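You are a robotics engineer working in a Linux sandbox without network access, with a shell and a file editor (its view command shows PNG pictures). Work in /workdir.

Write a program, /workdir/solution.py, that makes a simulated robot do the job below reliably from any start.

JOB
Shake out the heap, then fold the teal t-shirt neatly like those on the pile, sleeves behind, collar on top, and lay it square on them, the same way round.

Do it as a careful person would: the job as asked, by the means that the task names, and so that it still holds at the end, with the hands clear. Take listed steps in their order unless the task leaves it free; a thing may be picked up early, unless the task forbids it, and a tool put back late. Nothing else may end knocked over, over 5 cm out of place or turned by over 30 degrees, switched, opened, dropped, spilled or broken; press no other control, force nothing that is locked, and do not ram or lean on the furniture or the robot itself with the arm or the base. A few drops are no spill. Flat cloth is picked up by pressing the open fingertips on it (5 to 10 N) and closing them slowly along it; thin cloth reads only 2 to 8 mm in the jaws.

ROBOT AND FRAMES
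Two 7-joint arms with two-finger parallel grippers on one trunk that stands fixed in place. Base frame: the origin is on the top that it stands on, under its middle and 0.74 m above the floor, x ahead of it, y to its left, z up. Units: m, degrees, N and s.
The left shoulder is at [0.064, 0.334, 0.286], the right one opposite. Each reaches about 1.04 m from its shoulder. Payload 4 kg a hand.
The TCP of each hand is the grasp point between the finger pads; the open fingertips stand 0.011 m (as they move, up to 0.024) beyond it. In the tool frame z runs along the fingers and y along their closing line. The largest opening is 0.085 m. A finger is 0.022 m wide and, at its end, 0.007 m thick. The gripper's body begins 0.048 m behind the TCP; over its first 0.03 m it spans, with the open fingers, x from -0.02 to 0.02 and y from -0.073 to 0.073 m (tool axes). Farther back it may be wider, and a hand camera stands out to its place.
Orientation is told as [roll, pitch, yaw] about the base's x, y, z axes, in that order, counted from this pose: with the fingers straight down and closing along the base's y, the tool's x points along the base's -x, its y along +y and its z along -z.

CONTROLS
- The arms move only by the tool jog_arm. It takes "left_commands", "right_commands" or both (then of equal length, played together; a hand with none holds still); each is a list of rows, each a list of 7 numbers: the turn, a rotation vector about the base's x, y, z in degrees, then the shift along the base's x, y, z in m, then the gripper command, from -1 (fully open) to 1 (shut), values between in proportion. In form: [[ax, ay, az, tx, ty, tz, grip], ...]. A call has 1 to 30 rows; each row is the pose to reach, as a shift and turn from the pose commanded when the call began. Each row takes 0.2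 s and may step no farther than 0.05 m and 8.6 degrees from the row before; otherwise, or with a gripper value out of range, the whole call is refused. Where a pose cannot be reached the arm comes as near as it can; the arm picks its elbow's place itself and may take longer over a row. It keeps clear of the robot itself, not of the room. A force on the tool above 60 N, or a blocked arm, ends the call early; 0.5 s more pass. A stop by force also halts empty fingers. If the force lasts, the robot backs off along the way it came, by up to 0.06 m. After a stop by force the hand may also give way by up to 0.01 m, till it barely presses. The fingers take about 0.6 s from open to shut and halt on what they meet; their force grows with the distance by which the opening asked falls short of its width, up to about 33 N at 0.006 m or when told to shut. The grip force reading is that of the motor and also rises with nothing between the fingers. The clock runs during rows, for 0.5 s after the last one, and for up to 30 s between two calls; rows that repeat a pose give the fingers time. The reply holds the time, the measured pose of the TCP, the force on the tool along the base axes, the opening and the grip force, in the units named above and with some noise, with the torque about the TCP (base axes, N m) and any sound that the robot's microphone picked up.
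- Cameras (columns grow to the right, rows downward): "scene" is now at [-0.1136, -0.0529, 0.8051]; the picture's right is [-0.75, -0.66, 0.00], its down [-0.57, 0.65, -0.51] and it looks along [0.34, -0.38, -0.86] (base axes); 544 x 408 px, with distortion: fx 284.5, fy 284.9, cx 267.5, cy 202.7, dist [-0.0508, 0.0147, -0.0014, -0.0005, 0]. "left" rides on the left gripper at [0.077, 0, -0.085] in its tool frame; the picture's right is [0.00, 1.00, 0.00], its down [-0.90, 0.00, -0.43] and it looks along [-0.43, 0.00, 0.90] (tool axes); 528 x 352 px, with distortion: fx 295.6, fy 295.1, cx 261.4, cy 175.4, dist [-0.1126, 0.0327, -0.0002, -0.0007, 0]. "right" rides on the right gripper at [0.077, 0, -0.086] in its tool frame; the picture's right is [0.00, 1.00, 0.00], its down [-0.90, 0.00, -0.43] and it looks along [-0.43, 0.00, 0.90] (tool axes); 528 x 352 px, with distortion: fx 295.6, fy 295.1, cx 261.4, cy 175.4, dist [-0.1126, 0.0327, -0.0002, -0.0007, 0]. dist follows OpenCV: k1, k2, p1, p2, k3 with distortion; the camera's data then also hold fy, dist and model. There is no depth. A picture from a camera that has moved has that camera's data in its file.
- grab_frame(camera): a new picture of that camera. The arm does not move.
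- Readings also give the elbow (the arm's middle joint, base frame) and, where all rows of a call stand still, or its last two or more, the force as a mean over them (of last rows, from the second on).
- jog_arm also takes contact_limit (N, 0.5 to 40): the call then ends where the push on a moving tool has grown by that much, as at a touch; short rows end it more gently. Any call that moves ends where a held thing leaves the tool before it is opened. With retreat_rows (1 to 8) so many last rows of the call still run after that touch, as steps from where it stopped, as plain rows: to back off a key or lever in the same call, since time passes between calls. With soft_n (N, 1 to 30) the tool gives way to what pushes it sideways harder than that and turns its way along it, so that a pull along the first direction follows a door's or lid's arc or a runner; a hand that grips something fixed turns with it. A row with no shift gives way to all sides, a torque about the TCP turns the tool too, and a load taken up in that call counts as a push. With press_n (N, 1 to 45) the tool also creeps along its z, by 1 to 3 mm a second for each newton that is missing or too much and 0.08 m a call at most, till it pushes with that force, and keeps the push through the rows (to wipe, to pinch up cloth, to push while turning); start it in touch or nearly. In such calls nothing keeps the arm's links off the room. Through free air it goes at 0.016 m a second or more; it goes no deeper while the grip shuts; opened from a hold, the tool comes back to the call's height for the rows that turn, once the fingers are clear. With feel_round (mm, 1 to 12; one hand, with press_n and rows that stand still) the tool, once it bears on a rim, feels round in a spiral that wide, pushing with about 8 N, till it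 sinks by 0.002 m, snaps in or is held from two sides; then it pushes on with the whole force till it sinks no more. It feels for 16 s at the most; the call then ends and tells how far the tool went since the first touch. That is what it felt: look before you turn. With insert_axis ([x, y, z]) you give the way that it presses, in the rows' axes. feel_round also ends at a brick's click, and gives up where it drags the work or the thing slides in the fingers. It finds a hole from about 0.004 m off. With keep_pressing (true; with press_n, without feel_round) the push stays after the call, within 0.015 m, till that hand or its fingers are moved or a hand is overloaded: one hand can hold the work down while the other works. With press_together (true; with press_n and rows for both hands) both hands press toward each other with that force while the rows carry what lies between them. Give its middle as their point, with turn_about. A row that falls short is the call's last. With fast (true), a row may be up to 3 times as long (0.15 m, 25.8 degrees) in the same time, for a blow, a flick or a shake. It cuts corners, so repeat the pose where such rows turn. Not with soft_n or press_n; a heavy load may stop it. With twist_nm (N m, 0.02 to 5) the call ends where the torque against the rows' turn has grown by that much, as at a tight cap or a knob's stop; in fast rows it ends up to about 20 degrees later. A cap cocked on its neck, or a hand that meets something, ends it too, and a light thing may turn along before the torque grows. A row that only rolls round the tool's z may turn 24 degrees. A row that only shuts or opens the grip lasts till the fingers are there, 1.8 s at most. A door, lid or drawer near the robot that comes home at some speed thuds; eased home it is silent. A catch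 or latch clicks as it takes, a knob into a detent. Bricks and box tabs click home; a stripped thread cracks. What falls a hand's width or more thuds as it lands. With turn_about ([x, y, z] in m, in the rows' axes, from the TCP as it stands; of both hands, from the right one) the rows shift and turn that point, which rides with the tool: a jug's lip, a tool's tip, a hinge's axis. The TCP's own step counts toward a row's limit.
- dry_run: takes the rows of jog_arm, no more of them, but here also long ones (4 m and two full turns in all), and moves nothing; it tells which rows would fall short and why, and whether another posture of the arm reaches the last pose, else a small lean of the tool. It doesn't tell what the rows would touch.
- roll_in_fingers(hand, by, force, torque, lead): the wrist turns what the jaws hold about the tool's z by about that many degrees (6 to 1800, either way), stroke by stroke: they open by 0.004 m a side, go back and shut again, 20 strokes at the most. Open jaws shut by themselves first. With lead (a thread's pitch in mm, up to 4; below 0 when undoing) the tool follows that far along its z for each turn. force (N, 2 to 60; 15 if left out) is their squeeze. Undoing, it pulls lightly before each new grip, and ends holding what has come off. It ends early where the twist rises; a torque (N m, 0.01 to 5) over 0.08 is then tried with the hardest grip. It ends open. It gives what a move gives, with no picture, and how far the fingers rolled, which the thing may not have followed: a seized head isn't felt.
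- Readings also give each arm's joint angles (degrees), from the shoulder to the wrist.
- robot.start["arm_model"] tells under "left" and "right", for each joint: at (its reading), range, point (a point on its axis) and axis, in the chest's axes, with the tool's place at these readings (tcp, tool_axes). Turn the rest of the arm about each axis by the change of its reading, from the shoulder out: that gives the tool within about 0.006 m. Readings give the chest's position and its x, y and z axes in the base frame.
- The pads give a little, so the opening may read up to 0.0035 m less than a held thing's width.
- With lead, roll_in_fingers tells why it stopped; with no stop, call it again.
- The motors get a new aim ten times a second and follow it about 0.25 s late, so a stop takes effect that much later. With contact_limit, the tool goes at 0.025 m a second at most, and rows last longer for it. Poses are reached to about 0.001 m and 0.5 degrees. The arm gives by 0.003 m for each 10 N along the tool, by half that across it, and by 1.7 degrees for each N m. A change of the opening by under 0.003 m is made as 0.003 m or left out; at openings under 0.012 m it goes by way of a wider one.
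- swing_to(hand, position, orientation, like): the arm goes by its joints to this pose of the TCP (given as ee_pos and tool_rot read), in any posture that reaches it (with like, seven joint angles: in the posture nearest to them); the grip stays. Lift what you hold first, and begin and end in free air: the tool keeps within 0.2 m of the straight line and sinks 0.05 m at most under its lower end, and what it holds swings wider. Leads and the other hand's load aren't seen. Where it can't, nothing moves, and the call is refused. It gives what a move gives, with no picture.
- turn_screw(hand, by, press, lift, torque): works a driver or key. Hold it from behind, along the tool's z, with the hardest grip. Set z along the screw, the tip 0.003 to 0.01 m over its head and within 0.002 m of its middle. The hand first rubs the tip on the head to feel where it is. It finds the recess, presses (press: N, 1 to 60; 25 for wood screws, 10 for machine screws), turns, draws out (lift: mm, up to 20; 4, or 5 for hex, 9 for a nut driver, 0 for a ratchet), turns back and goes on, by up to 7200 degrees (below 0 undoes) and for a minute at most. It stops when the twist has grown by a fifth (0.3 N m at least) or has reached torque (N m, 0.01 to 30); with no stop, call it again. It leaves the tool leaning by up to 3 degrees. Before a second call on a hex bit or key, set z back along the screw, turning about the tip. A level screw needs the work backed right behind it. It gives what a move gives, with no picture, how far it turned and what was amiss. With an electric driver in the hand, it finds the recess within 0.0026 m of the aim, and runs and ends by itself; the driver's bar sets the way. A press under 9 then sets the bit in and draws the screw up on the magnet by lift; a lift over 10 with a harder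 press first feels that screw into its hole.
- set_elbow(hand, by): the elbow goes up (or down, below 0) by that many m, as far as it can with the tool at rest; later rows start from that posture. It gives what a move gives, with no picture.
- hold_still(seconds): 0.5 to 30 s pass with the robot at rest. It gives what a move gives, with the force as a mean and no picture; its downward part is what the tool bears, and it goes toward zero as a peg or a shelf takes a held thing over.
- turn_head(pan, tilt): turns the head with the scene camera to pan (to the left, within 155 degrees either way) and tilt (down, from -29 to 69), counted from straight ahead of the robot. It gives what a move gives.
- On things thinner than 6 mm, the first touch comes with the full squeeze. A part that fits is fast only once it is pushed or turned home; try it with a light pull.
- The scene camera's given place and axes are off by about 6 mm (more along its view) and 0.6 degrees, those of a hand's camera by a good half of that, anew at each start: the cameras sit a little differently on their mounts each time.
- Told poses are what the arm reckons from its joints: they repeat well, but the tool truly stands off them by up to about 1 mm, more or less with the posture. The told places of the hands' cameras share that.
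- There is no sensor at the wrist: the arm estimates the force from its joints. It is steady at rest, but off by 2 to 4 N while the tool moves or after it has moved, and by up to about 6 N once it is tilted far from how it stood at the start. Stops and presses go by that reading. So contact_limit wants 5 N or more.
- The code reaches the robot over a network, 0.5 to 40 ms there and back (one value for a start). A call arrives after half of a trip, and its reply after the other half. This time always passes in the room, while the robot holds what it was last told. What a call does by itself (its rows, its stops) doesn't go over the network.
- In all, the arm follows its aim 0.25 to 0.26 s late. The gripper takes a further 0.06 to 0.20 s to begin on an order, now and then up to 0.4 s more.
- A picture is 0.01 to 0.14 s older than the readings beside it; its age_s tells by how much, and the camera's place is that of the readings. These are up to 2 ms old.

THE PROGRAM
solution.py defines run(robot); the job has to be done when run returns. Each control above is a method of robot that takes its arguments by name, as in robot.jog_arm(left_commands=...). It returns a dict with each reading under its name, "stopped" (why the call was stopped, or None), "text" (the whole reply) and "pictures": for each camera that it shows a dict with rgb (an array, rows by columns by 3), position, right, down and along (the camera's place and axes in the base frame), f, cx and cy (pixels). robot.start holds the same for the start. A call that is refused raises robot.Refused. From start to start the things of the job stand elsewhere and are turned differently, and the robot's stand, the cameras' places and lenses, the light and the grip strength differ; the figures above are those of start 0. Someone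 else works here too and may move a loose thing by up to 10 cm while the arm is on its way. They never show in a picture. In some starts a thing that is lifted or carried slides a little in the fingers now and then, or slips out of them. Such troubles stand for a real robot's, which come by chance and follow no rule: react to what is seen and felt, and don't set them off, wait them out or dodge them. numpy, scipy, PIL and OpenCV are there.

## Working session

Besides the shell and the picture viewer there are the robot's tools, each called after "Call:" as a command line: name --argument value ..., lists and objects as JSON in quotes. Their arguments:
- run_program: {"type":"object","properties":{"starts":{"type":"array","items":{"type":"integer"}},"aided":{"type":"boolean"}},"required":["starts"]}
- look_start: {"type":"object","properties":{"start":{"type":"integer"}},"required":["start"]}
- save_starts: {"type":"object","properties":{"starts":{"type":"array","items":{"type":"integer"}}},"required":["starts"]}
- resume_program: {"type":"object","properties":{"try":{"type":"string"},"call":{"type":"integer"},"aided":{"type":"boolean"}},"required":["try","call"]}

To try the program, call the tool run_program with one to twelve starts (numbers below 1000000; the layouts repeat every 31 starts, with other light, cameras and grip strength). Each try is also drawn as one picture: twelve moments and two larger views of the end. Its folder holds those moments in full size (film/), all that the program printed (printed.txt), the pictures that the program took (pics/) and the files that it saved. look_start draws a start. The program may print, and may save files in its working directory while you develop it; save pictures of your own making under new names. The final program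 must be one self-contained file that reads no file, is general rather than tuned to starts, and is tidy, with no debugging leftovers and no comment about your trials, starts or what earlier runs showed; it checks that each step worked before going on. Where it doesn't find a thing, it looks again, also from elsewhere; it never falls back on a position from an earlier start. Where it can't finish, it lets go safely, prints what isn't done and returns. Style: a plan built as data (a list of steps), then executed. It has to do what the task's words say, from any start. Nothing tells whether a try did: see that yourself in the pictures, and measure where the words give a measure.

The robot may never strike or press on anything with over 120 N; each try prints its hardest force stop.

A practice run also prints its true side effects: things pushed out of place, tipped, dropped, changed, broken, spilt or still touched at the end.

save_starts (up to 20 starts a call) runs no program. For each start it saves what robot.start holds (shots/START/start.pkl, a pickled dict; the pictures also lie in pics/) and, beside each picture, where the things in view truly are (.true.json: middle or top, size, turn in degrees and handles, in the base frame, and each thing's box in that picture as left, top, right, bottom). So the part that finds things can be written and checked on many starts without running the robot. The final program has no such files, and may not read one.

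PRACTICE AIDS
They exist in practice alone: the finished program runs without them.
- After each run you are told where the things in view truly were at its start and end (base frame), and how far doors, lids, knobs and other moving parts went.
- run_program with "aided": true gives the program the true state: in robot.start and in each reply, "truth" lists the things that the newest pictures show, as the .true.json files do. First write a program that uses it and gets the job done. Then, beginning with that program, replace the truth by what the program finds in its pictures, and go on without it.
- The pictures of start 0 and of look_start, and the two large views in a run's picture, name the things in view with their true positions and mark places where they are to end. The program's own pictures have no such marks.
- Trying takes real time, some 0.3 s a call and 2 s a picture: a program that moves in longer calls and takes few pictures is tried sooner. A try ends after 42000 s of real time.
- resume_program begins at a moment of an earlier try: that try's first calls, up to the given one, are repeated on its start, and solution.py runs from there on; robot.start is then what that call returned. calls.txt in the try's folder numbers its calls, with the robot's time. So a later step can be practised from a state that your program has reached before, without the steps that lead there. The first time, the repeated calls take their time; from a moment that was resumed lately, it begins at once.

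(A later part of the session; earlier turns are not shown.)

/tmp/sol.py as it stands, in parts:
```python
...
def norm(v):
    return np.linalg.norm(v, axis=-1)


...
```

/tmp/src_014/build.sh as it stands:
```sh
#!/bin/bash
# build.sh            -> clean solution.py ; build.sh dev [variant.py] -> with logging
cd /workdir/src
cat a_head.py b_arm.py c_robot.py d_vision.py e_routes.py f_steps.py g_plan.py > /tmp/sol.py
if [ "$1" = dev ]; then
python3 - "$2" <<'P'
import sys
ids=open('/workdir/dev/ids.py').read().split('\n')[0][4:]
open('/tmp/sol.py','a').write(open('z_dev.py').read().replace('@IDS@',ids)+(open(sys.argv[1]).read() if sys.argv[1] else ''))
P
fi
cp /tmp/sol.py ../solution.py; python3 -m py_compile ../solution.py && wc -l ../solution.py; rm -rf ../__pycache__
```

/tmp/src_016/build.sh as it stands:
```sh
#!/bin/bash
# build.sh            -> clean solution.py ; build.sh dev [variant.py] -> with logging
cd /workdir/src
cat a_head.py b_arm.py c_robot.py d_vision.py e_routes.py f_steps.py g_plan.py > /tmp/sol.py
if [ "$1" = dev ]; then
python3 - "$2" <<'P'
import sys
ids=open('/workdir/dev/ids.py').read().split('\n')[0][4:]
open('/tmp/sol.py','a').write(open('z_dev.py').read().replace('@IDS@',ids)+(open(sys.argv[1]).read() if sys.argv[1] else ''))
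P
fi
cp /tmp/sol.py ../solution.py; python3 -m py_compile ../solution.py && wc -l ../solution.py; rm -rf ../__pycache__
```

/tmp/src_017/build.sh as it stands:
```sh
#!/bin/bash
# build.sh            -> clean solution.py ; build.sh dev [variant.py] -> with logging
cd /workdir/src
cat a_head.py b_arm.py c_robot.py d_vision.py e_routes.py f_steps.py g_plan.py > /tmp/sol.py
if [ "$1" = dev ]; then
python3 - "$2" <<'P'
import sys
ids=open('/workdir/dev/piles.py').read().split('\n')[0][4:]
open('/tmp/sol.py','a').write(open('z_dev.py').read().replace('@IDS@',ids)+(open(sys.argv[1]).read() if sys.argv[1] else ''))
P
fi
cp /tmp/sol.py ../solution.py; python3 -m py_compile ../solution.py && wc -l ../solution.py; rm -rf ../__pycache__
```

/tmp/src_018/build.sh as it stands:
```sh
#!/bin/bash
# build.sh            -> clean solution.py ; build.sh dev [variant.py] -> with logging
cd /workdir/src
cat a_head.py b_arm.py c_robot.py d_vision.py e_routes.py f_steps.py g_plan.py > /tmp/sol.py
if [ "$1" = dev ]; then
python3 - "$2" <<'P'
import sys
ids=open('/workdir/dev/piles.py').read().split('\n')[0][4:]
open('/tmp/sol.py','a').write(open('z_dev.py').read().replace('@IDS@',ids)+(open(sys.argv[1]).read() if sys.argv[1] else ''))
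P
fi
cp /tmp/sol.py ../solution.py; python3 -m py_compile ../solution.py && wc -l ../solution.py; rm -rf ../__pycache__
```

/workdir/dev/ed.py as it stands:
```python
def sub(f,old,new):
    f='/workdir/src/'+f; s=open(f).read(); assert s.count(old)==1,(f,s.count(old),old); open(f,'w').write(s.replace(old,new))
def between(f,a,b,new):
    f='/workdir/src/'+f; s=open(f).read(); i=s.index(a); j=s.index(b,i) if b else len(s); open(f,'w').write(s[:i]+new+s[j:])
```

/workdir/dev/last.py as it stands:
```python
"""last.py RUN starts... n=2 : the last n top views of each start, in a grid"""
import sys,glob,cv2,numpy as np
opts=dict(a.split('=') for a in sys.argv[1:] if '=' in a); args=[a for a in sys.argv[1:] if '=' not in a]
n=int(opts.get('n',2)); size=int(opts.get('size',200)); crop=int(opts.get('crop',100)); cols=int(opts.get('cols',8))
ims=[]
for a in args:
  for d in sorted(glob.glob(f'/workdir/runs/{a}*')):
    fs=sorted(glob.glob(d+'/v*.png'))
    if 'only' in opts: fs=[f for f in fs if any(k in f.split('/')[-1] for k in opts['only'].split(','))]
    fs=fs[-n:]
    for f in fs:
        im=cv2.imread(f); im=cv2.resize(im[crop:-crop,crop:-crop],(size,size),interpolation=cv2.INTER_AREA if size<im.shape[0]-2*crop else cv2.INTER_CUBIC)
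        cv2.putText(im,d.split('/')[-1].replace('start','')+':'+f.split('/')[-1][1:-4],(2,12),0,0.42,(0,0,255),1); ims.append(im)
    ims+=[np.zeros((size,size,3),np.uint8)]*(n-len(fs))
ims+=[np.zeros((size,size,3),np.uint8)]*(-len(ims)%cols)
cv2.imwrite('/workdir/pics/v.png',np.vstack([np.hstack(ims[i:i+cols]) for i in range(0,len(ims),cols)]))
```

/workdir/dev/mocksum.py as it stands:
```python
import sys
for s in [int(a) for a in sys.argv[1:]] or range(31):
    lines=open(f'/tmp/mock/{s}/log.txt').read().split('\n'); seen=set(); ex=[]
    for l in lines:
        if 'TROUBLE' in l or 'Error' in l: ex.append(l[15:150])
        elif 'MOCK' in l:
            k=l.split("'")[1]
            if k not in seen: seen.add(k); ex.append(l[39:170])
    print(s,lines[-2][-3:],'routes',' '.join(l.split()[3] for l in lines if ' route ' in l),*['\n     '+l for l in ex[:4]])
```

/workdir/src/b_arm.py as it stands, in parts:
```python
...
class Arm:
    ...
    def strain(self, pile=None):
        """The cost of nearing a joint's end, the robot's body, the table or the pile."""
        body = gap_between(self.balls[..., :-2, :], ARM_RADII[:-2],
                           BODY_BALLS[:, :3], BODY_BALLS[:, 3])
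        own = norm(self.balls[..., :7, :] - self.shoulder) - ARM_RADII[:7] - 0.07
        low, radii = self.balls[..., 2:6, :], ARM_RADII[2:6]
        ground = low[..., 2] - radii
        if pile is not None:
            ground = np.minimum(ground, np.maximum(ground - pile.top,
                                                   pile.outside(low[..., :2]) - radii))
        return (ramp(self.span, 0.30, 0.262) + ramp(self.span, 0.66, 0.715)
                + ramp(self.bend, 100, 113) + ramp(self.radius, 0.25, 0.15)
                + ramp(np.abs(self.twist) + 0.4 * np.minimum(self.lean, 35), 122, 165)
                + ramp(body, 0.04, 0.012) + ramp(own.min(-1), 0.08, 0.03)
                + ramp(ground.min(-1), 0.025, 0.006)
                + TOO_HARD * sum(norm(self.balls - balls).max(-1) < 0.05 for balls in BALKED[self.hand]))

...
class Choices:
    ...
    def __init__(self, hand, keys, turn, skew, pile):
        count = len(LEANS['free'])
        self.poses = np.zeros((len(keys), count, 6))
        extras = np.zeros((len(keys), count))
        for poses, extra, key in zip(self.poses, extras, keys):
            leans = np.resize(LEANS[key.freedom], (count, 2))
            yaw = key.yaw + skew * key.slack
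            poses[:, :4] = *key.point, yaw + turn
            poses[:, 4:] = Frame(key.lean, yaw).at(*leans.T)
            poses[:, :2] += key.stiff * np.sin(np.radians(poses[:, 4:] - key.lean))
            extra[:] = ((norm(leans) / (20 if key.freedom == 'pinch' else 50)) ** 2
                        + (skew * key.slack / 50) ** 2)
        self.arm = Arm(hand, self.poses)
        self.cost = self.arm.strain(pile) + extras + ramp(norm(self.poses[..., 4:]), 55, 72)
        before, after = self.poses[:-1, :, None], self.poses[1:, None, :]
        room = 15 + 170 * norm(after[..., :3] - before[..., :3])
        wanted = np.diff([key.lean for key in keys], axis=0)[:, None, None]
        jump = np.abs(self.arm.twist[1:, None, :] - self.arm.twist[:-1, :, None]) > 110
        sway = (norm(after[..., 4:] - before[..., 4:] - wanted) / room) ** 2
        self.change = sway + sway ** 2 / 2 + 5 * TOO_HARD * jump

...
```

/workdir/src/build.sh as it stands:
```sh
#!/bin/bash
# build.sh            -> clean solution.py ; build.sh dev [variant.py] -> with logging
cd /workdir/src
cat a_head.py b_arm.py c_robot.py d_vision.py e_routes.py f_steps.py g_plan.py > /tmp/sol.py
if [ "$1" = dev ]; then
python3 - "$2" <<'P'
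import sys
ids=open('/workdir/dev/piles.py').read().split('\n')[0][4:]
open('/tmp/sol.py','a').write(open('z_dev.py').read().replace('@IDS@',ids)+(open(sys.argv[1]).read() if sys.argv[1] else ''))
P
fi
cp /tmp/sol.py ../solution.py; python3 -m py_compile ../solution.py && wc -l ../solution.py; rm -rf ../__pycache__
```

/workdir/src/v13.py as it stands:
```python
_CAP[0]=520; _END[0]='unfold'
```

```bash
cd /workdir/src; sed -i 's/gap_between(self.balls\[..., :-2, :\], ARM_RADII\[:-2\],/gap_between(self.balls[..., :-4, :], ARM_RADII[:-4],/' b_arm.py; ./build.sh dev v0.py; KEYS='left side' OMP_NUM_THREADS=1 OPENBLAS_NUM_THREADS=1 timeout 575 python3 t_mock.py 24 13 15 27 28 30 >/dev/null; grep "MOCK key r" /tmp/mock/24/log.txt | cut -c15-; grep -v "MOCK key" /tmp/mock/24/log.txt | grep -A6 "STEP left" | cut -c15-200;  for s in 13 15 27 28 30; do sed -i '/MOCK key/d' /tmp/mock/$s/log.txt; done; python3 ../dev/mocksum.py 13 15 27 28 30; grep -h "lays\|route" /tmp/mock/13/log.txt | cut -c15-260
```

```text
1895 ../solution.py
  MOCK key r [0.19, 0.21, 0.17] [16.0, -17.0, -5.0] 0.0 span 0.54 bend 54 twist -70 rad 0.51 body 0.038 own 0.414 low 0.198
  MOCK key r [0.18, 0.23, 0.03] [16.0, 17.0, 5.0] 0.0 span 0.63 bend 68 twist -53 rad 0.63 body 0.025 own 0.493 low 0.058
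  MOCK key r [0.19, 0.19, 0.06] [16.0, 10.0, -8.0] 0.0 span 0.52 bend 41 twist -53 rad 0.51 body 0.034 own 0.409 low 0.080
  MOCK key r [0.2, 0.14, 0.08] [16.0, 12.0, -16.0] 0.0 span 0.45 bend 34 twist -47 rad 0.44 body 0.038 own 0.345 low 0.098
  MOCK key r [0.22, 0.09, 0.09] [16.0, 14.0, -24.0] 0.0 span 0.38 bend 31 twist -37 rad 0.37 body 0.040 own 0.282 low 0.098
  MOCK key r [0.23, 0.03, 0.07] [16.0, 17.0, -33.0] 0.0 span 0.32 bend 37 twist -21 rad 0.32 body 0.038 own 0.231 low 0.070
  MOCK key r [0.24, -0.01, 0.04] [16.0, 18.0, -39.0] 0.0 span 0.30 bend 43 twist -5 rad 0.30 body 0.034 own 0.216 low 0.032
  MOCK key r [0.24, -0.01, 0.04] [16.0, 18.0, -39.0] 0.0 span 0.30 bend 43 twist -5 rad 0.30 body 0.034 own 0.216 low 0.032
  MOCK key r [0.25, -0.04, 0.04] [16.0, 18.0, -39.0] 0.0 span 0.30 bend 43 twist 3 rad 0.30 body 0.034 own 0.205 low 0.032
  MOCK key r [0.25, -0.04, 0.18] [16.0, 18.0, -39.0] 0.0 span 0.32 bend 54 twist 3 rad 0.30 body 0.044 own 0.183 low 0.172
TEP left side after call 65
  route 7.4 r at [0.18, 0.231] yaw 16 lean 18/43 l at [0.468, 0.253] yaw 16 lean 0/35
  shift right 0.004
  shift left 0.004
  MOCK strain l,r,crowd ([0.0, 0.0, 60.3], 3, 7, 'left side', 'span 0.58 bend 57 twist -62 rad 0.56 body 0.034 own 0.447 low 0.132')
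  pinched l w0.0060 g30 z0.030 F[0.0, 0.0, 0.0] r w0.0060 g30 z0.029 F[0.0, 0.0, 0.0]
  look v07_leftside.png right eye [0.308, -0.022, 0.559]
13 END routes 0.0 4.6 3.3 3.9 1.4 6.1 53.7 
     [36.1, 0.0, 0.0], 18, 21, 'stack', 'span 0.75 bend 72 twist 36 rad 0.69 body 0.021 own 0.675 low 0.324')
15 END routes 0.1 18.3 7.1 0.4 0.9 10.6 42.9 
     [18.4, 0.0, 0.0], 12, 22, 'stack', 'span 0.73 bend 54 twist 19 rad 0.69 body 0.020 own 0.689 low 0.315')
27 END routes 0.0 2.4 3.9 2.8 1.2 8.5 16.5
28 END routes 0.0 13.1 7.7 0.2 0.6 12.5 32.7 
     [9.0, 0.0, 0.0], 12, 22, 'stack', 'span 0.72 bend 46 twist 27 rad 0.68 body 0.023 own 0.683 low 0.315')
30 END routes 0.0 7.8 6.5 0.6 1.7 7.3 14.1
  route 0.0 r at [0.578, -0.238] yaw 0 lean 0/0
  lays {True: ([0.135, -0.044], 20.876, True, 0.43, 35.411), False: ([0.611, 0.224], -149.124, False, 0.43, 20.184), 'shaken': ([0.195, -0.023], 20.876, True, 0.29, 14.255)} place [0.578, -0.237]
  route 4.6 l at [0.585, 0.131] yaw 35 lean 6/35 r at [0.419, 0.016] yaw 35 lean 0/19
  route 3.3 l at [0.18, 0.117] yaw 291 lean 6/30 r at [0.278, -0.136] yaw 291 lean 0/8
  route 3.9 r at [0.196, 0.208] yaw 21 lean 12/35 l at [0.48, 0.254] yaw 21 lean 0/35
  route 1.4 r at [0.347, -0.19] yaw 21 lean 0/19 l at [0.591, -0.035] yaw 21 lean 0/35
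  route 6.1 l at [0.162, 0.038] yaw 81 lean 6/11 r at [0.209, -0.087] yaw 291 lean 0/11
  route 53.7 l at [0.377, 0.113] yaw 96 lean 12/39 r at [0.42, 0.001] yaw 96 lean 24/30
```

```bash
cd /workdir/src; cat > /tmp/p.py <<'E'
from ed import *
sub('b_arm.py',"room = 15 + 170 * norm(after[..., :3] - before[..., :3])","""free = np.array([key.freedom != 'pinch' for key in keys[1:]])[:, None, None]
        room = 15 + 170 * free * norm(after[..., :3] - before[..., :3])""")
E
PYTHONPATH=../dev:$PYTHONPATH python3 /tmp/p.py; ./build.sh dev v0.py; KEYS='stack' OMP_NUM_THREADS=1 OPENBLAS_NUM_THREADS=1 timeout 575 python3 t_mock.py 24 13 15 28 >/dev/null; for s in 13 15; do grep "MOCK key l" /tmp/mock/$s/log.txt | cut -c26-; echo; done;  for s in 24 13 15 28; do sed -i '/MOCK key/d' /tmp/mock/$s/log.txt; done; python3 ../dev/mocksum.py 24 13 15 28; grep -A3 "STEP stack" ../runs/024_start2{61,64,77,67}/log.txt | grep route | cut -c1-150
```

```text
1896 ../solution.py
l [0.38, 0.11, 0.17] [96.0, -1.0, 12.0] 0.0 span 0.39 bend 41 twist 122 rad 0.34 body 0.045 own 0.227 low 0.200
l [0.38, 0.11, 0.04] [96.0, -1.0, 12.0] 0.0 span 0.35 bend 18 twist 122 rad 0.34 body 0.039 own 0.250 low 0.072
l [0.39, 0.12, 0.1] [96.0, -1.0, 11.0] 0.0 span 0.37 bend 29 twist 121 rad 0.35 body 0.042 own 0.248 low 0.132
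l [0.44, 0.14, 0.33] [96.0, -2.0, 22.0] 0.0 span 0.50 bend 69 twist 108 rad 0.37 body 0.046 own 0.284 low 0.351
l [0.52, -0.01, 0.33] [59.0, -5.0, 21.0] 0.0 span 0.58 bend 65 twist 88 rad 0.48 body 0.043 own 0.423 low 0.343
l [0.59, -0.18, 0.33] [23.0, -14.0, 32.0] 0.0 span 0.64 bend 53 twist 64 rad 0.57 body 0.038 own 0.542 low 0.323
l [0.63, -0.35, 0.33] [-14.0, -16.0, 35.0] 36.1 span 0.75 bend 72 twist 36 rad 0.69 body 0.021 own 0.675 low 0.324
l [0.63, -0.33, 0.26] [-14.0, -16.0, 35.0] 0.9 span 0.71 bend 55 twist 35 rad 0.68 body 0.025 own 0.649 low 0.259
l [0.63, -0.23, 0.19] [-14.0, -5.0, 31.0] 0.3 span 0.69 bend 60 twist 27 rad 0.67 body 0.025 own 0.607 low 0.194
l [0.64, -0.17, 0.12] [-14.0, -2.0, 31.0] 0.0 span 0.67 bend 55 twist 21 rad 0.66 body 0.025 own 0.582 low 0.128
l [0.64, -0.14, 0.09] [-14.0, 5.0, 36.0] 0.0 span 0.67 bend 61 twist 15 rad 0.67 body 0.021 own 0.582 low 0.083
l [0.64, -0.14, 0.09] [-14.0, 5.0, 36.0] 0.0 span 0.67 bend 61 twist 15 rad 0.67 body 0.021 own 0.582 low 0.083
l [0.64, -0.11, 0.09] [-14.0, 5.0, 36.0] 0.0 span 0.66 bend 60 twist 11 rad 0.65 body 0.023 own 0.564 low 0.083
l [0.64, -0.11, 0.23] [-14.0, 5.0, 36.0] 0.1 span 0.68 bend 73 twist 11 rad 0.65 body 0.028 own 0.566 low 0.223

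l [0.39, -0.07, 0.17] [237.0, 13.0, 20.0] 0.0 span 0.52 bend 57 twist -86 rad 0.49 body 0.039 own 0.382 low 0.195
l [0.39, -0.07, 0.04] [237.0, 13.0, 20.0] 0.0 span 0.49 bend 42 twist -86 rad 0.49 body 0.033 own 0.389 low 0.067
l [0.38, -0.06, 0.1] [237.0, 12.0, 18.0] 0.0 span 0.49 bend 46 twist -85 rad 0.48 body 0.037 own 0.372 low 0.127
l [0.33, -0.03, 0.32] [237.0, 2.0, 35.0] 0.0 span 0.44 bend 54 twist -86 rad 0.33 body 0.046 own 0.297 low 0.332
l [0.34, -0.11, 0.32] [260.0, 6.0, 34.0] 0.0 span 0.50 bend 56 twist -57 rad 0.41 body 0.045 own 0.366 low 0.342
l [0.41, -0.25, 0.32] [282.0, -7.0, 34.0] 0.0 span 0.58 bend 45 twist -22 rad 0.51 body 0.041 own 0.487 low 0.342
l [0.33, -0.57, 0.32] [305.0, -4.0, 50.0] 18.4 span 0.73 bend 54 twist 19 rad 0.69 body 0.020 own 0.689 low 0.315
l [0.15, -0.57, 0.32] [327.0, 10.0, 53.0] 0.3 span 0.69 bend 38 twist 54 rad 0.66 body 0.028 own 0.654 low 0.298
l [0.16, -0.56, 0.26] [327.0, 10.0, 53.0] 0.0 span 0.66 bend 29 twist 53 rad 0.64 body 0.028 own 0.631 low 0.233
l [0.21, -0.47, 0.19] [327.0, 6.0, 45.0] 0.0 span 0.61 bend 25 twist 46 rad 0.60 body 0.031 own 0.572 low 0.174
l [0.24, -0.42, 0.12] [327.0, -0.0, 50.0] 0.0 span 0.53 bend 17 twist 44 rad 0.53 body 0.031 own 0.515 low 0.106
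l [0.25, -0.4, 0.09] [327.0, -8.0, 44.0] 0.0 span 0.52 bend 7 twist 42 rad 0.52 body 0.030 own 0.506 low 0.079
l [0.25, -0.4, 0.09] [327.0, -8.0, 44.0] 0.0 span 0.52 bend 7 twist 42 rad 0.52 body 0.030 own 0.506 low 0.079
l [0.27, -0.37, 0.09] [327.0, -8.0, 44.0] 0.0 span 0.50 bend 11 twist 40 rad 0.50 body 0.031 own 0.483 low 0.079
l [0.27, -0.37, 0.23] [327.0, -8.0, 44.0] 0.0 span 0.53 bend 12 twist 40 rad 0.50 body 0.038 own 0.481 low 0.219

24 END routes 0.0 3.0 4.0 7.7 3.3 7.9 15.8 
     [0.0, 0.0, 6.6], 1, 5, 'left side', 'span 0.53 bend 50 twist -71 rad 0.52 body 0.037 own 0.415 low 0.163')
13 END routes 0.0 4.6 3.3 4.0 1.4 6.1 53.7 
     [36.1, 0.0, 0.0], 18, 21, 'stack', 'span 0.75 bend 72 twist 36 rad 0.69 body 0.021 own 0.675 low 0.324')
15 END routes 0.3 18.3 7.1 0.5 0.9 10.7 43.1 
     [18.4, 0.0, 0.0], 12, 22, 'stack', 'span 0.73 bend 54 twist 19 rad 0.69 body 0.020 own 0.689 low 0.315')
28 END routes 0.0 13.0 7.7 0.2 0.6 12.5 32.7 
     [9.0, 0.0, 0.0], 12, 22, 'stack', 'span 0.72 bend 46 twist 27 rad 0.68 body 0.023 own 0.683 low 0.315')
../runs/024_start261/log.txt- 325.3  2135    route 46.4 l at [0.404, 0.099] yaw 95 lean 12/39 r at [0.446, -0.013] yaw 110 lean 24/39
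../runs/024_start277/log.txt- 329.2  2705    route 14.9 r at [0.285, -0.142] yaw 240 lean 6/35 l at [0.345, -0.038] yaw 240 lean 24/35
../runs/024_start267/log.txt- 308.4  2254    route 24.4 r at [0.307, -0.134] yaw 252 lean 12/22 l at [0.343, -0.02] yaw 237 lean 18/50
```

```bash
cd /workdir/src; cp v13.py v14.py; ./build.sh dev v14.py
```

```text
1897 ../solution.py
```

Call:
run_program --starts '[311,312,313,314,316,321,326,328,331,336,322,325]' --aided true

```text
start 311: the program ran to its end; ended at 370 s after 136 calls; force stops 0; side effects: none; picture: runs/027_start311/film.png
truly, at the start (base frame, m): teal t-shirt middle [0.184, 0.133, 0.031], its own corners (two of the hem, then the upper outer ends) [[0.118, 0.176, 0.001], [0.181, 0.139, 0.002], [0.162, 0.022, 0.001], [0.188, 0.226, 0.001]], the middle of its top edge [0.236, 0.062, 0.005], 20% lying open; folded teal t-shirt middle [0.358, -0.109, 0.031], turned -137.0 degrees; folded teal t-shirt middle [0.35, -0.116, 0.01], turned -140.0 degrees
truly, at the end (base frame, m): teal t-shirt middle [0.353, -0.102, 0.055], its own corners (two of the hem, then the upper outer ends) [[0.404, -0.131, 0.049], [0.372, -0.177, 0.054], [0.41, -0.12, 0.051], [0.369, -0.145, 0.053]], the middle of its top edge [0.443, -0.187, 0.042], 30% lying open

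start 312: the program ran to its end; ended at 360 s after 133 calls; force stops 0; side effects: none; picture: runs/027_start312/film.png
truly, at the start (base frame, m): teal t-shirt middle [0.195, 0.06, 0.031], its own corners (two of the hem, then the upper outer ends) [[0.121, 0.085, 0.001], [0.191, 0.065, 0.002], [0.202, -0.053, 0.001], [0.176, 0.151, 0.001]], the middle of its top edge [0.263, 0.005, 0.005], 21% lying open; folded teal t-shirt middle [0.382, -0.15, 0.031], turned -138.0 degrees; folded teal t-shirt middle [0.372, -0.157, 0.01], turned -140.0 degrees
truly, at the end (base frame, m): teal t-shirt middle [0.371, -0.134, 0.057], its own corners (two of the hem, then the upper outer ends) [[0.439, -0.186, 0.055], [0.388, -0.196, 0.047], [0.357, -0.192, 0.05], [0.38, -0.145, 0.064]], the middle of its top edge [0.458, -0.194, 0.043], 27% lying open; folded teal t-shirt middle [0.382, -0.15, 0.031], turned -138.0 degrees

start 313: the program ran to its end; ended at 370 s after 137 calls; force stops 0; side effects: none; picture: runs/027_start313/film.png
truly, at the start (base frame, m): teal t-shirt middle [0.18, 0.149, 0.031], its own corners (two of the hem, then the upper outer ends) [[0.12, 0.198, 0.001], [0.178, 0.155, 0.002], [0.147, 0.041, 0.001], [0.194, 0.241, 0.001]], the middle of its top edge [0.225, 0.073, 0.005], 20% lying open; folded teal t-shirt middle [0.32, -0.06, 0.031], turned -126.0 degrees; folded teal t-shirt middle [0.32, -0.063, 0.01], turned -129.0 degrees
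truly, at the end (base frame, m): teal t-shirt middle [0.308, -0.042, 0.057], its own corners (two of the hem, then the upper outer ends) [[0.388, -0.097, 0.052], [0.363, -0.114, 0.048], [0.385, -0.074, 0.061], [0.289, -0.053, 0.064]], the middle of its top edge [0.407, -0.076, 0.05], 26% lying open

start 314: the program ran to its end; ended at 404 s after 153 calls; force stops 0; side effects: none; picture: runs/027_start314/film.png
truly, at the start (base frame, m): teal t-shirt middle [0.252, 0.08, 0.031], its own corners (two of the hem, then the upper outer ends) [[0.186, 0.121, 0.001], [0.249, 0.086, 0.002], [0.232, -0.031, 0.001], [0.254, 0.173, 0.001]], the middle of its top edge [0.306, 0.011, 0.005], 21% lying open; folded teal t-shirt middle [0.4, -0.13, 0.031], turned -128.0 degrees; folded teal t-shirt middle [0.399, -0.134, 0.01], turned -131.0 degrees
truly, at the end (base frame, m): teal t-shirt middle [0.385, -0.122, 0.054], its own corners (two of the hem, then the upper outer ends) [[0.473, -0.151, 0.052], [0.434, -0.212, 0.049], [0.423, -0.146, 0.055], [0.407, -0.086, 0.062]], the middle of its top edge [0.46, -0.197, 0.045], 29% lying open

start 316: the program ran to its end; ended at 375 s after 138 calls; force stops 0; side effects: none; picture: runs/027_start316/film.png
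truly, at the start (base frame, m): teal t-shirt middle [0.16, 0.148, 0.031], its own corners (two of the hem, then the upper outer ends) [[0.095, 0.19, 0.001], [0.158, 0.153, 0.002], [0.138, 0.037, 0.001], [0.164, 0.241, 0.001]], the middle of its top edge [0.213, 0.077, 0.005], 21% lying open; folded teal t-shirt middle [0.395, -0.071, 0.031], turned -136.0 degrees; folded teal t-shirt middle [0.388, -0.077, 0.01], turned -138.0 degrees
truly, at the end (base frame, m): teal t-shirt middle [0.378, -0.075, 0.056], its own corners (two of the hem, then the upper outer ends) [[0.448, -0.129, 0.056], [0.404, -0.166, 0.051], [0.401, -0.092, 0.055], [0.409, -0.112, 0.056]], the middle of its top edge [0.453, -0.147, 0.043], 27% lying open

start 321: the program ran to its end; ended at 373 s after 137 calls; force stops 0; side effects: none; picture: runs/027_start321/film.png
truly, at the start (base frame, m): teal t-shirt middle [0.201, 0.138, 0.031], its own corners (two of the hem, then the upper outer ends) [[0.15, 0.197, 0.001], [0.2, 0.144, 0.002], [0.147, 0.038, 0.001], [0.232, 0.225, 0.001]], the middle of its top edge [0.23, 0.055, 0.005], 20% lying open; folded teal t-shirt middle [0.322, -0.145, 0.031], turned -135.0 degrees; folded teal t-shirt middle [0.315, -0.15, 0.01], turned -137.0 degrees
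truly, at the end (base frame, m): teal t-shirt middle [0.315, -0.135, 0.055], its own corners (two of the hem, then the upper outer ends) [[0.415, -0.162, 0.048], [0.336, -0.223, 0.05], [0.302, -0.183, 0.049], [0.339, -0.138, 0.05]], the middle of its top edge [0.394, -0.2, 0.045], 28% lying open; folded teal t-shirt middle [0.322, -0.145, 0.031], turned -135.0 degrees

start 326: the program ran to its end; ended at 362 s after 137 calls; force stops 0; side effects: none; picture: runs/027_start326/film.png
truly, at the start (base frame, m): teal t-shirt middle [0.142, 0.108, 0.031], its own corners (two of the hem, then the upper outer ends) [[0.086, 0.162, 0.001], [0.141, 0.114, 0.002], [0.099, 0.003, 0.001], [0.164, 0.198, 0.001]], the middle of its top edge [0.179, 0.028, 0.005], 20% lying open; folded teal t-shirt middle [0.372, -0.097, 0.031], turned -142.0 degrees; folded teal t-shirt middle [0.36, -0.106, 0.01], turned -145.0 degrees
truly, at the end (base frame, m): teal t-shirt middle [0.371, -0.087, 0.055], its own corners (two of the hem, then the upper outer ends) [[0.434, -0.138, 0.051], [0.394, -0.157, 0.053], [0.403, -0.117, 0.046], [0.389, -0.093, 0.057]], the middle of its top edge [0.439, -0.18, 0.043], 29% lying open

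start 328: the program ran to its end; ended at 358 s after 132 calls; force stops 0; side effects: none; picture: runs/027_start328/film.png
truly, at the start (base frame, m): teal t-shirt middle [0.152, 0.143, 0.031], its own corners (two of the hem, then the upper outer ends) [[0.082, 0.178, 0.001], [0.149, 0.148, 0.002], [0.141, 0.03, 0.001], [0.146, 0.235, 0.001]], the middle of its top edge [0.21, 0.077, 0.005], 21% lying open; folded teal t-shirt middle [0.385, -0.098, 0.031], turned -137.0 degrees; folded teal t-shirt middle [0.377, -0.104, 0.01], turned -139.0 degrees
truly, at the end (base frame, m): teal t-shirt middle [0.369, -0.09, 0.054], its own corners (two of the hem, then the upper outer ends) [[0.419, -0.125, 0.056], [0.384, -0.198, 0.053], [0.4, -0.18, 0.051], [0.426, -0.031, 0.054]], the middle of its top edge [0.464, -0.171, 0.043], 31% lying open; folded teal t-shirt middle [0.385, -0.098, 0.031], turned -137.0 degrees; folded teal t-shirt middle [0.377, -0.104, 0.01], turned -139.0 degrees

start 331: the program ran to its end; ended at 362 s after 133 calls; force stops 0; side effects: none; picture: runs/027_start331/film.png
truly, at the start (base frame, m): teal t-shirt middle [0.167, 0.1, 0.031], its own corners (two of the hem, then the upper outer ends) [[0.094, 0.129, 0.001], [0.163, 0.105, 0.002], [0.168, -0.013, 0.001], [0.152, 0.192, 0.001]], the middle of its top edge [0.232, 0.041, 0.005], 21% lying open; folded teal t-shirt middle [0.397, -0.119, 0.031], turned -124.0 degrees; folded teal t-shirt middle [0.397, -0.122, 0.01], turned -127.0 degrees
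truly, at the end (base frame, m): teal t-shirt middle [0.389, -0.109, 0.058], its own corners (two of the hem, then the upper outer ends) [[0.457, -0.152, 0.053], [0.432, -0.164, 0.061], [0.421, -0.15, 0.065], [0.394, -0.117, 0.05]], the middle of its top edge [0.484, -0.153, 0.044], 27% lying open

start 336: the program ran to its end; ended at 360 s after 137 calls; force stops 0; side effects: none; picture: runs/027_start336/film.png
truly, at the start (base frame, m): teal t-shirt middle [0.157, 0.122, 0.031], its own corners (two of the hem, then the upper outer ends) [[0.12, 0.19, 0.001], [0.157, 0.128, 0.002], [0.084, 0.035, 0.001], [0.205, 0.201, 0.001]], the middle of its top edge [0.168, 0.034, 0.005], 20% lying open; folded teal t-shirt middle [0.349, -0.104, 0.031], turned -127.0 degrees; folded teal t-shirt middle [0.348, -0.108, 0.01], turned -130.0 degrees
truly, at the end (base frame, m): teal t-shirt middle [0.34, -0.094, 0.056], its own corners (two of the hem, then the upper outer ends) [[0.426, -0.112, 0.051], [0.395, -0.162, 0.059], [0.357, -0.111, 0.046], [0.373, -0.08, 0.058]], the middle of its top edge [0.416, -0.177, 0.046], 28% lying open

start 322: the program ran to its end; ended at 360 s after 131 calls; force stops 0; side effects: none; picture: runs/027_start322/film.png
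truly, at the start (base frame, m): teal t-shirt middle [0.617, 0.063, 0.031], its own corners (two of the hem, then the upper outer ends) [[0.614, 0.141, 0.001], [0.62, 0.068, 0.002], [0.513, 0.017, 0.001], [0.695, 0.113, 0.001]], the middle of its top edge [0.589, -0.021, 0.005], 21% lying open; folded teal t-shirt middle [0.519, -0.213, 0.031], turned -177.0 degrees; folded teal t-shirt middle [0.511, -0.213, 0.01], turned -180.0 degrees
truly, at the end (base frame, m): teal t-shirt middle [0.518, -0.196, 0.056], its own corners (two of the hem, then the upper outer ends) [[0.533, -0.291, 0.053], [0.475, -0.267, 0.056], [0.556, -0.216, 0.051], [0.526, -0.263, 0.064]], the middle of its top edge [0.514, -0.31, 0.045], 28% lying open; folded teal t-shirt middle [0.519, -0.213, 0.031], turned -177.0 degrees; folded teal t-shirt middle [0.511, -0.213, 0.01], turned -180.0 degrees

start 325: the program ran to its end; ended at 544 s after 205 calls; force stops 0; side effects: none; picture: runs/027_start325/film.png
truly, at the start (base frame, m): teal t-shirt middle [0.524, -0.39, 0.031], its own corners (two of the hem, then the upper outer ends) [[0.562, -0.321, 0.001], [0.529, -0.387, 0.002], [0.412, -0.375, 0.001], [0.617, -0.388, 0.001]], the middle of its top edge [0.457, -0.446, 0.005], 20% lying open; folded teal t-shirt middle [0.26, -0.516, 0.031], turned 147.0 degrees; folded teal t-shirt middle [0.257, -0.516, 0.01], turned 144.0 degrees
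truly, at the end (base frame, m): teal t-shirt middle [0.331, -0.068, 0.009], its own corners (two of the hem, then the upper outer ends) [[0.1, -0.204, 0.002], [0.383, -0.141, 0.011], [0.332, 0.184, 0.001], [0.41, -0.258, 0.014]], the middle of its top edge [0.483, -0.014, 0.002], 59% lying open; folded teal t-shirt middle [0.26, -0.516, 0.031], turned 147.0 degrees; folded teal t-shirt middle [0.257, -0.516, 0.01], turned 144.0 degrees
```

```bash
cd /workdir; python3 dev/carry.py 027 2>&1 | cut -c1-220; grep -H "TROUBLE" runs/027*/log.txt | cut -c10-140; python3 dev/last.py 027 n=2 only=size,top,check size=300 crop=105 cols=6
```

```text
== 027_start311
  box 0.221 0.186 pinch [[-84, 60], [-84, -60]] [('0.0095', '23'), ('0.0085', '23')] 
  before hem [[64, 20], [65, -39]] neck [114, -5] corners [[122, -85], [100, 80], [-106, 84], [-100, -97]] top 0.085
  after  hem [[46, 19], [58, -36]] neck [114, 9] corners [[109, -90], [88, 108], [-112, 84], [-106, -84]] top 0.034 0.3
   RESULT 0.013, 0.005, 0.007, 6.0, 0.127
== 027_start312
  box 0.22 0.187 pinch [[-83, 59], [-83, -60]] [('0.0093', '20'), ('0.0109', '19')] 
  before hem [[72, 15], [42, -29]] neck [110, 15] corners [[108, -74], [89, 88], [-106, 81], [-97, -87]] top 0.086
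  after  hem [[68, 19], [41, -25]] neck [86, 28] corners [[94, -68], [73, 105], [-115, 79], [-105, -92]] top 0.037 0.27
   RESULT 0.013, -0.014, 0.022, 7.0, 0.16
== 027_start313
  box 0.218 0.184 pinch [[-82, 60], [-82, -60]] [('0.0101', '20'), ('0.0088', '24')] 
  before hem [[86, -1], [64, -16]] neck [101, 22] corners [[109, -78], [83, 90], [-106, 66], [-87, -87]] top 0.084
  after  hem [[81, 10], [71, -18]] neck [84, 38] corners [[86, -79], [63, 113], [-108, 95], [-109, -68]] top 0.044 0.26
   RESULT 0.014, -0.023, 0.03, 11.0, 0.24
== 027_start314
  box 0.222 0.187 pinch [[-84, 60], [-84, -60]] [('0.0085', '22'), ('0.0088', '13')] 
  before hem [[63, 20], [71, -32]] neck [107, 1] corners [[104, -84], [88, 83], [-111, 90], [-107, -98]] top 0.086
  after  hem [[72, 30], [79, -42]] neck [90, -14] corners [[74, -111], [81, 99], [-113, 88], [-108, -96]] top 0.037 0.29
   RESULT 0.019, -0.02, -0.016, -5.0, 0.211
== 027_start316
  box 0.218 0.185 pinch [[-82, 60], [-82, -60]] [('0.0083', '22'), ('0.0088', '29')] 
  before hem [[70, -7], [72, -25]] neck [108, -3] corners [[97, -81], [105, 75], [-100, 76], [-92, -99]] top 0.093
  after  hem [[81, -1], [76, -58]] neck [97, -10] corners [[85, 97], [-100, 71], [-106, -100], [77, -114]] top 0.037 0.27
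   RESULT 0.021, -0.008, -0.016, -3.0, 0.212
== 027_start321
  box 0.221 0.186 pinch [[-84, 60], [-84, -60]] [('0.0073', '32'), ('0.0066', '32')] 
  before hem [[69, 4], [67, -58]] neck [99, 13] corners [[99, 72], [-101, 87], [-106, -88], [65, -105]] top 0.089
  after  hem [[79, 55], [67, -44]] neck [91, 14] corners [[85, -92], [66, 112], [-110, 96], [-106, -80]] top 0.036 0.28
   RESULT 0.011, 0.002, 0.008, 0.0, 0.137
== 027_start322
  box 0.225 0.184 pinch [[-92, 59], [-92, -61]] [('0.0079', '41'), ('0.0079', '21')] 
  before hem [[69, 15], [63, -24]] neck [113, -5] corners [[-111, -89], [105, -74], [109, 73], [-106, 86]] top 0.036
  after  hem [[82, 13], [55, -44]] neck [100, -7] corners [[85, -94], [70, 105], [-110, 84], [-114, -89]] top 0.036 0.28
   RESULT 0.015, -0.013, -0.006, -3.0, 0.145
== 027_start326
  box 0.222 0.188 pinch [[-84, 60], [-84, -60]] [('0.0064', '42'), ('0.0087', '36')] 
  before hem [[64, 22], [64, -27]] neck [107, -3] corners [[115, 72], [-104, 86], [-101, -90], [113, -88]] top 0.084
  after  hem [[72, 26], [63, -17]] neck [108, 4] corners [[104, 94], [-107, 98], [-106, -76], [90, -101]] top 0.036 0.29
   RESULT 0.006, 0.0, 0.012, -1.0, 0.116
== 027_start328
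  box 0.224 0.189 pinch [[-85, 60], [-85, -60]] [('0.0080', '31'), ('0.0080', '12')] 
  before hem [[56, 3], [63, -56]] neck [118, 2] corners [[110, -90], [96, 81], [-111, 85], [-92, -111]] top 0.088
  after  hem [[46, 7], [75, -69]] neck [110, 8] corners [[92, 84], [-109, 88], [-106, -105], [73, -131]] top 0.037 0.31
   RESULT 0.031, -0.012, -0.002, 1.0, 0.133
== 027_start331
  box 0.218 0.183 pinch [[-82, 60], [-82, -61]] [('0.0080', '30'), ('0.0084', '38')] 
  before hem [[95, 4], [63, -39]] neck [113, 11] corners [[97, -86], [112, 69], [-79, 86], [-104, -89]] top 0.095
  after  hem [[71, 5], [57, -19]] neck [94, 19] corners [[94, -76], [88, 104], [-99, 98], [-105, -79]] top 0.041 0.27
   RESULT 0.008, -0.002, 0.022, 3.0, 0.132
== 027_start336
  box 0.221 0.187 pinch [[-83, 60], [-83, -60]] [('0.0084', '21'), ('0.0077', '25')] 
  before hem [[59, 32], [72, -14]] neck [98, -11] corners [[101, -79], [65, 97], [-107, 87], [-102, -87]] top 0.09
  after  hem [[68, 41], [74, -17]] neck [100, -17] corners [[91, -92], [77, 101], [-113, 90], [-109, -86]] top 0.039 0.28
   RESULT 0.009, -0.008, -0.012, -3.0, 0.141
start325/log.txt: 330.0  2569 TROUBLE it hasn't come out the size of those on the pile -> unfold l w0.0853 g0 z0.270 F[1.2, -1.4, -
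start325/log.txt: 349.0  2594 TROUBLE a move was stopped (stopped in row 5 (right hand): the arm was blocked (arm near the robot's 
start325/log.txt: 366.1  2894 TROUBLE the left hand caught no cloth -> None l w0.0000 g26 z0.024 F[-1.2, 0.7, 6.1] r w0.0000 g26 z0
start325/log.txt: 377.6  2905 TROUBLE the left hand caught no cloth -> None l w0.0000 g27 z0.024 F[-1.2, 0.9, 6.3] r w0.0000 g27 z0
start325/log.txt: 438.8  3420 TROUBLE the hem doesn't lie out straight -> shake l w0.0848 g0 z0.455 F[-0.7, -0.8, 0.8] r w0.0296 g0
start328/log.txt: 356.7  2847 TROUBLE something sticks out -> unfold l w0.0852 g0 z0.270 F[1.6, 0.0, 1.4] r w0.0848 g0 z0.248 F[1.4
```

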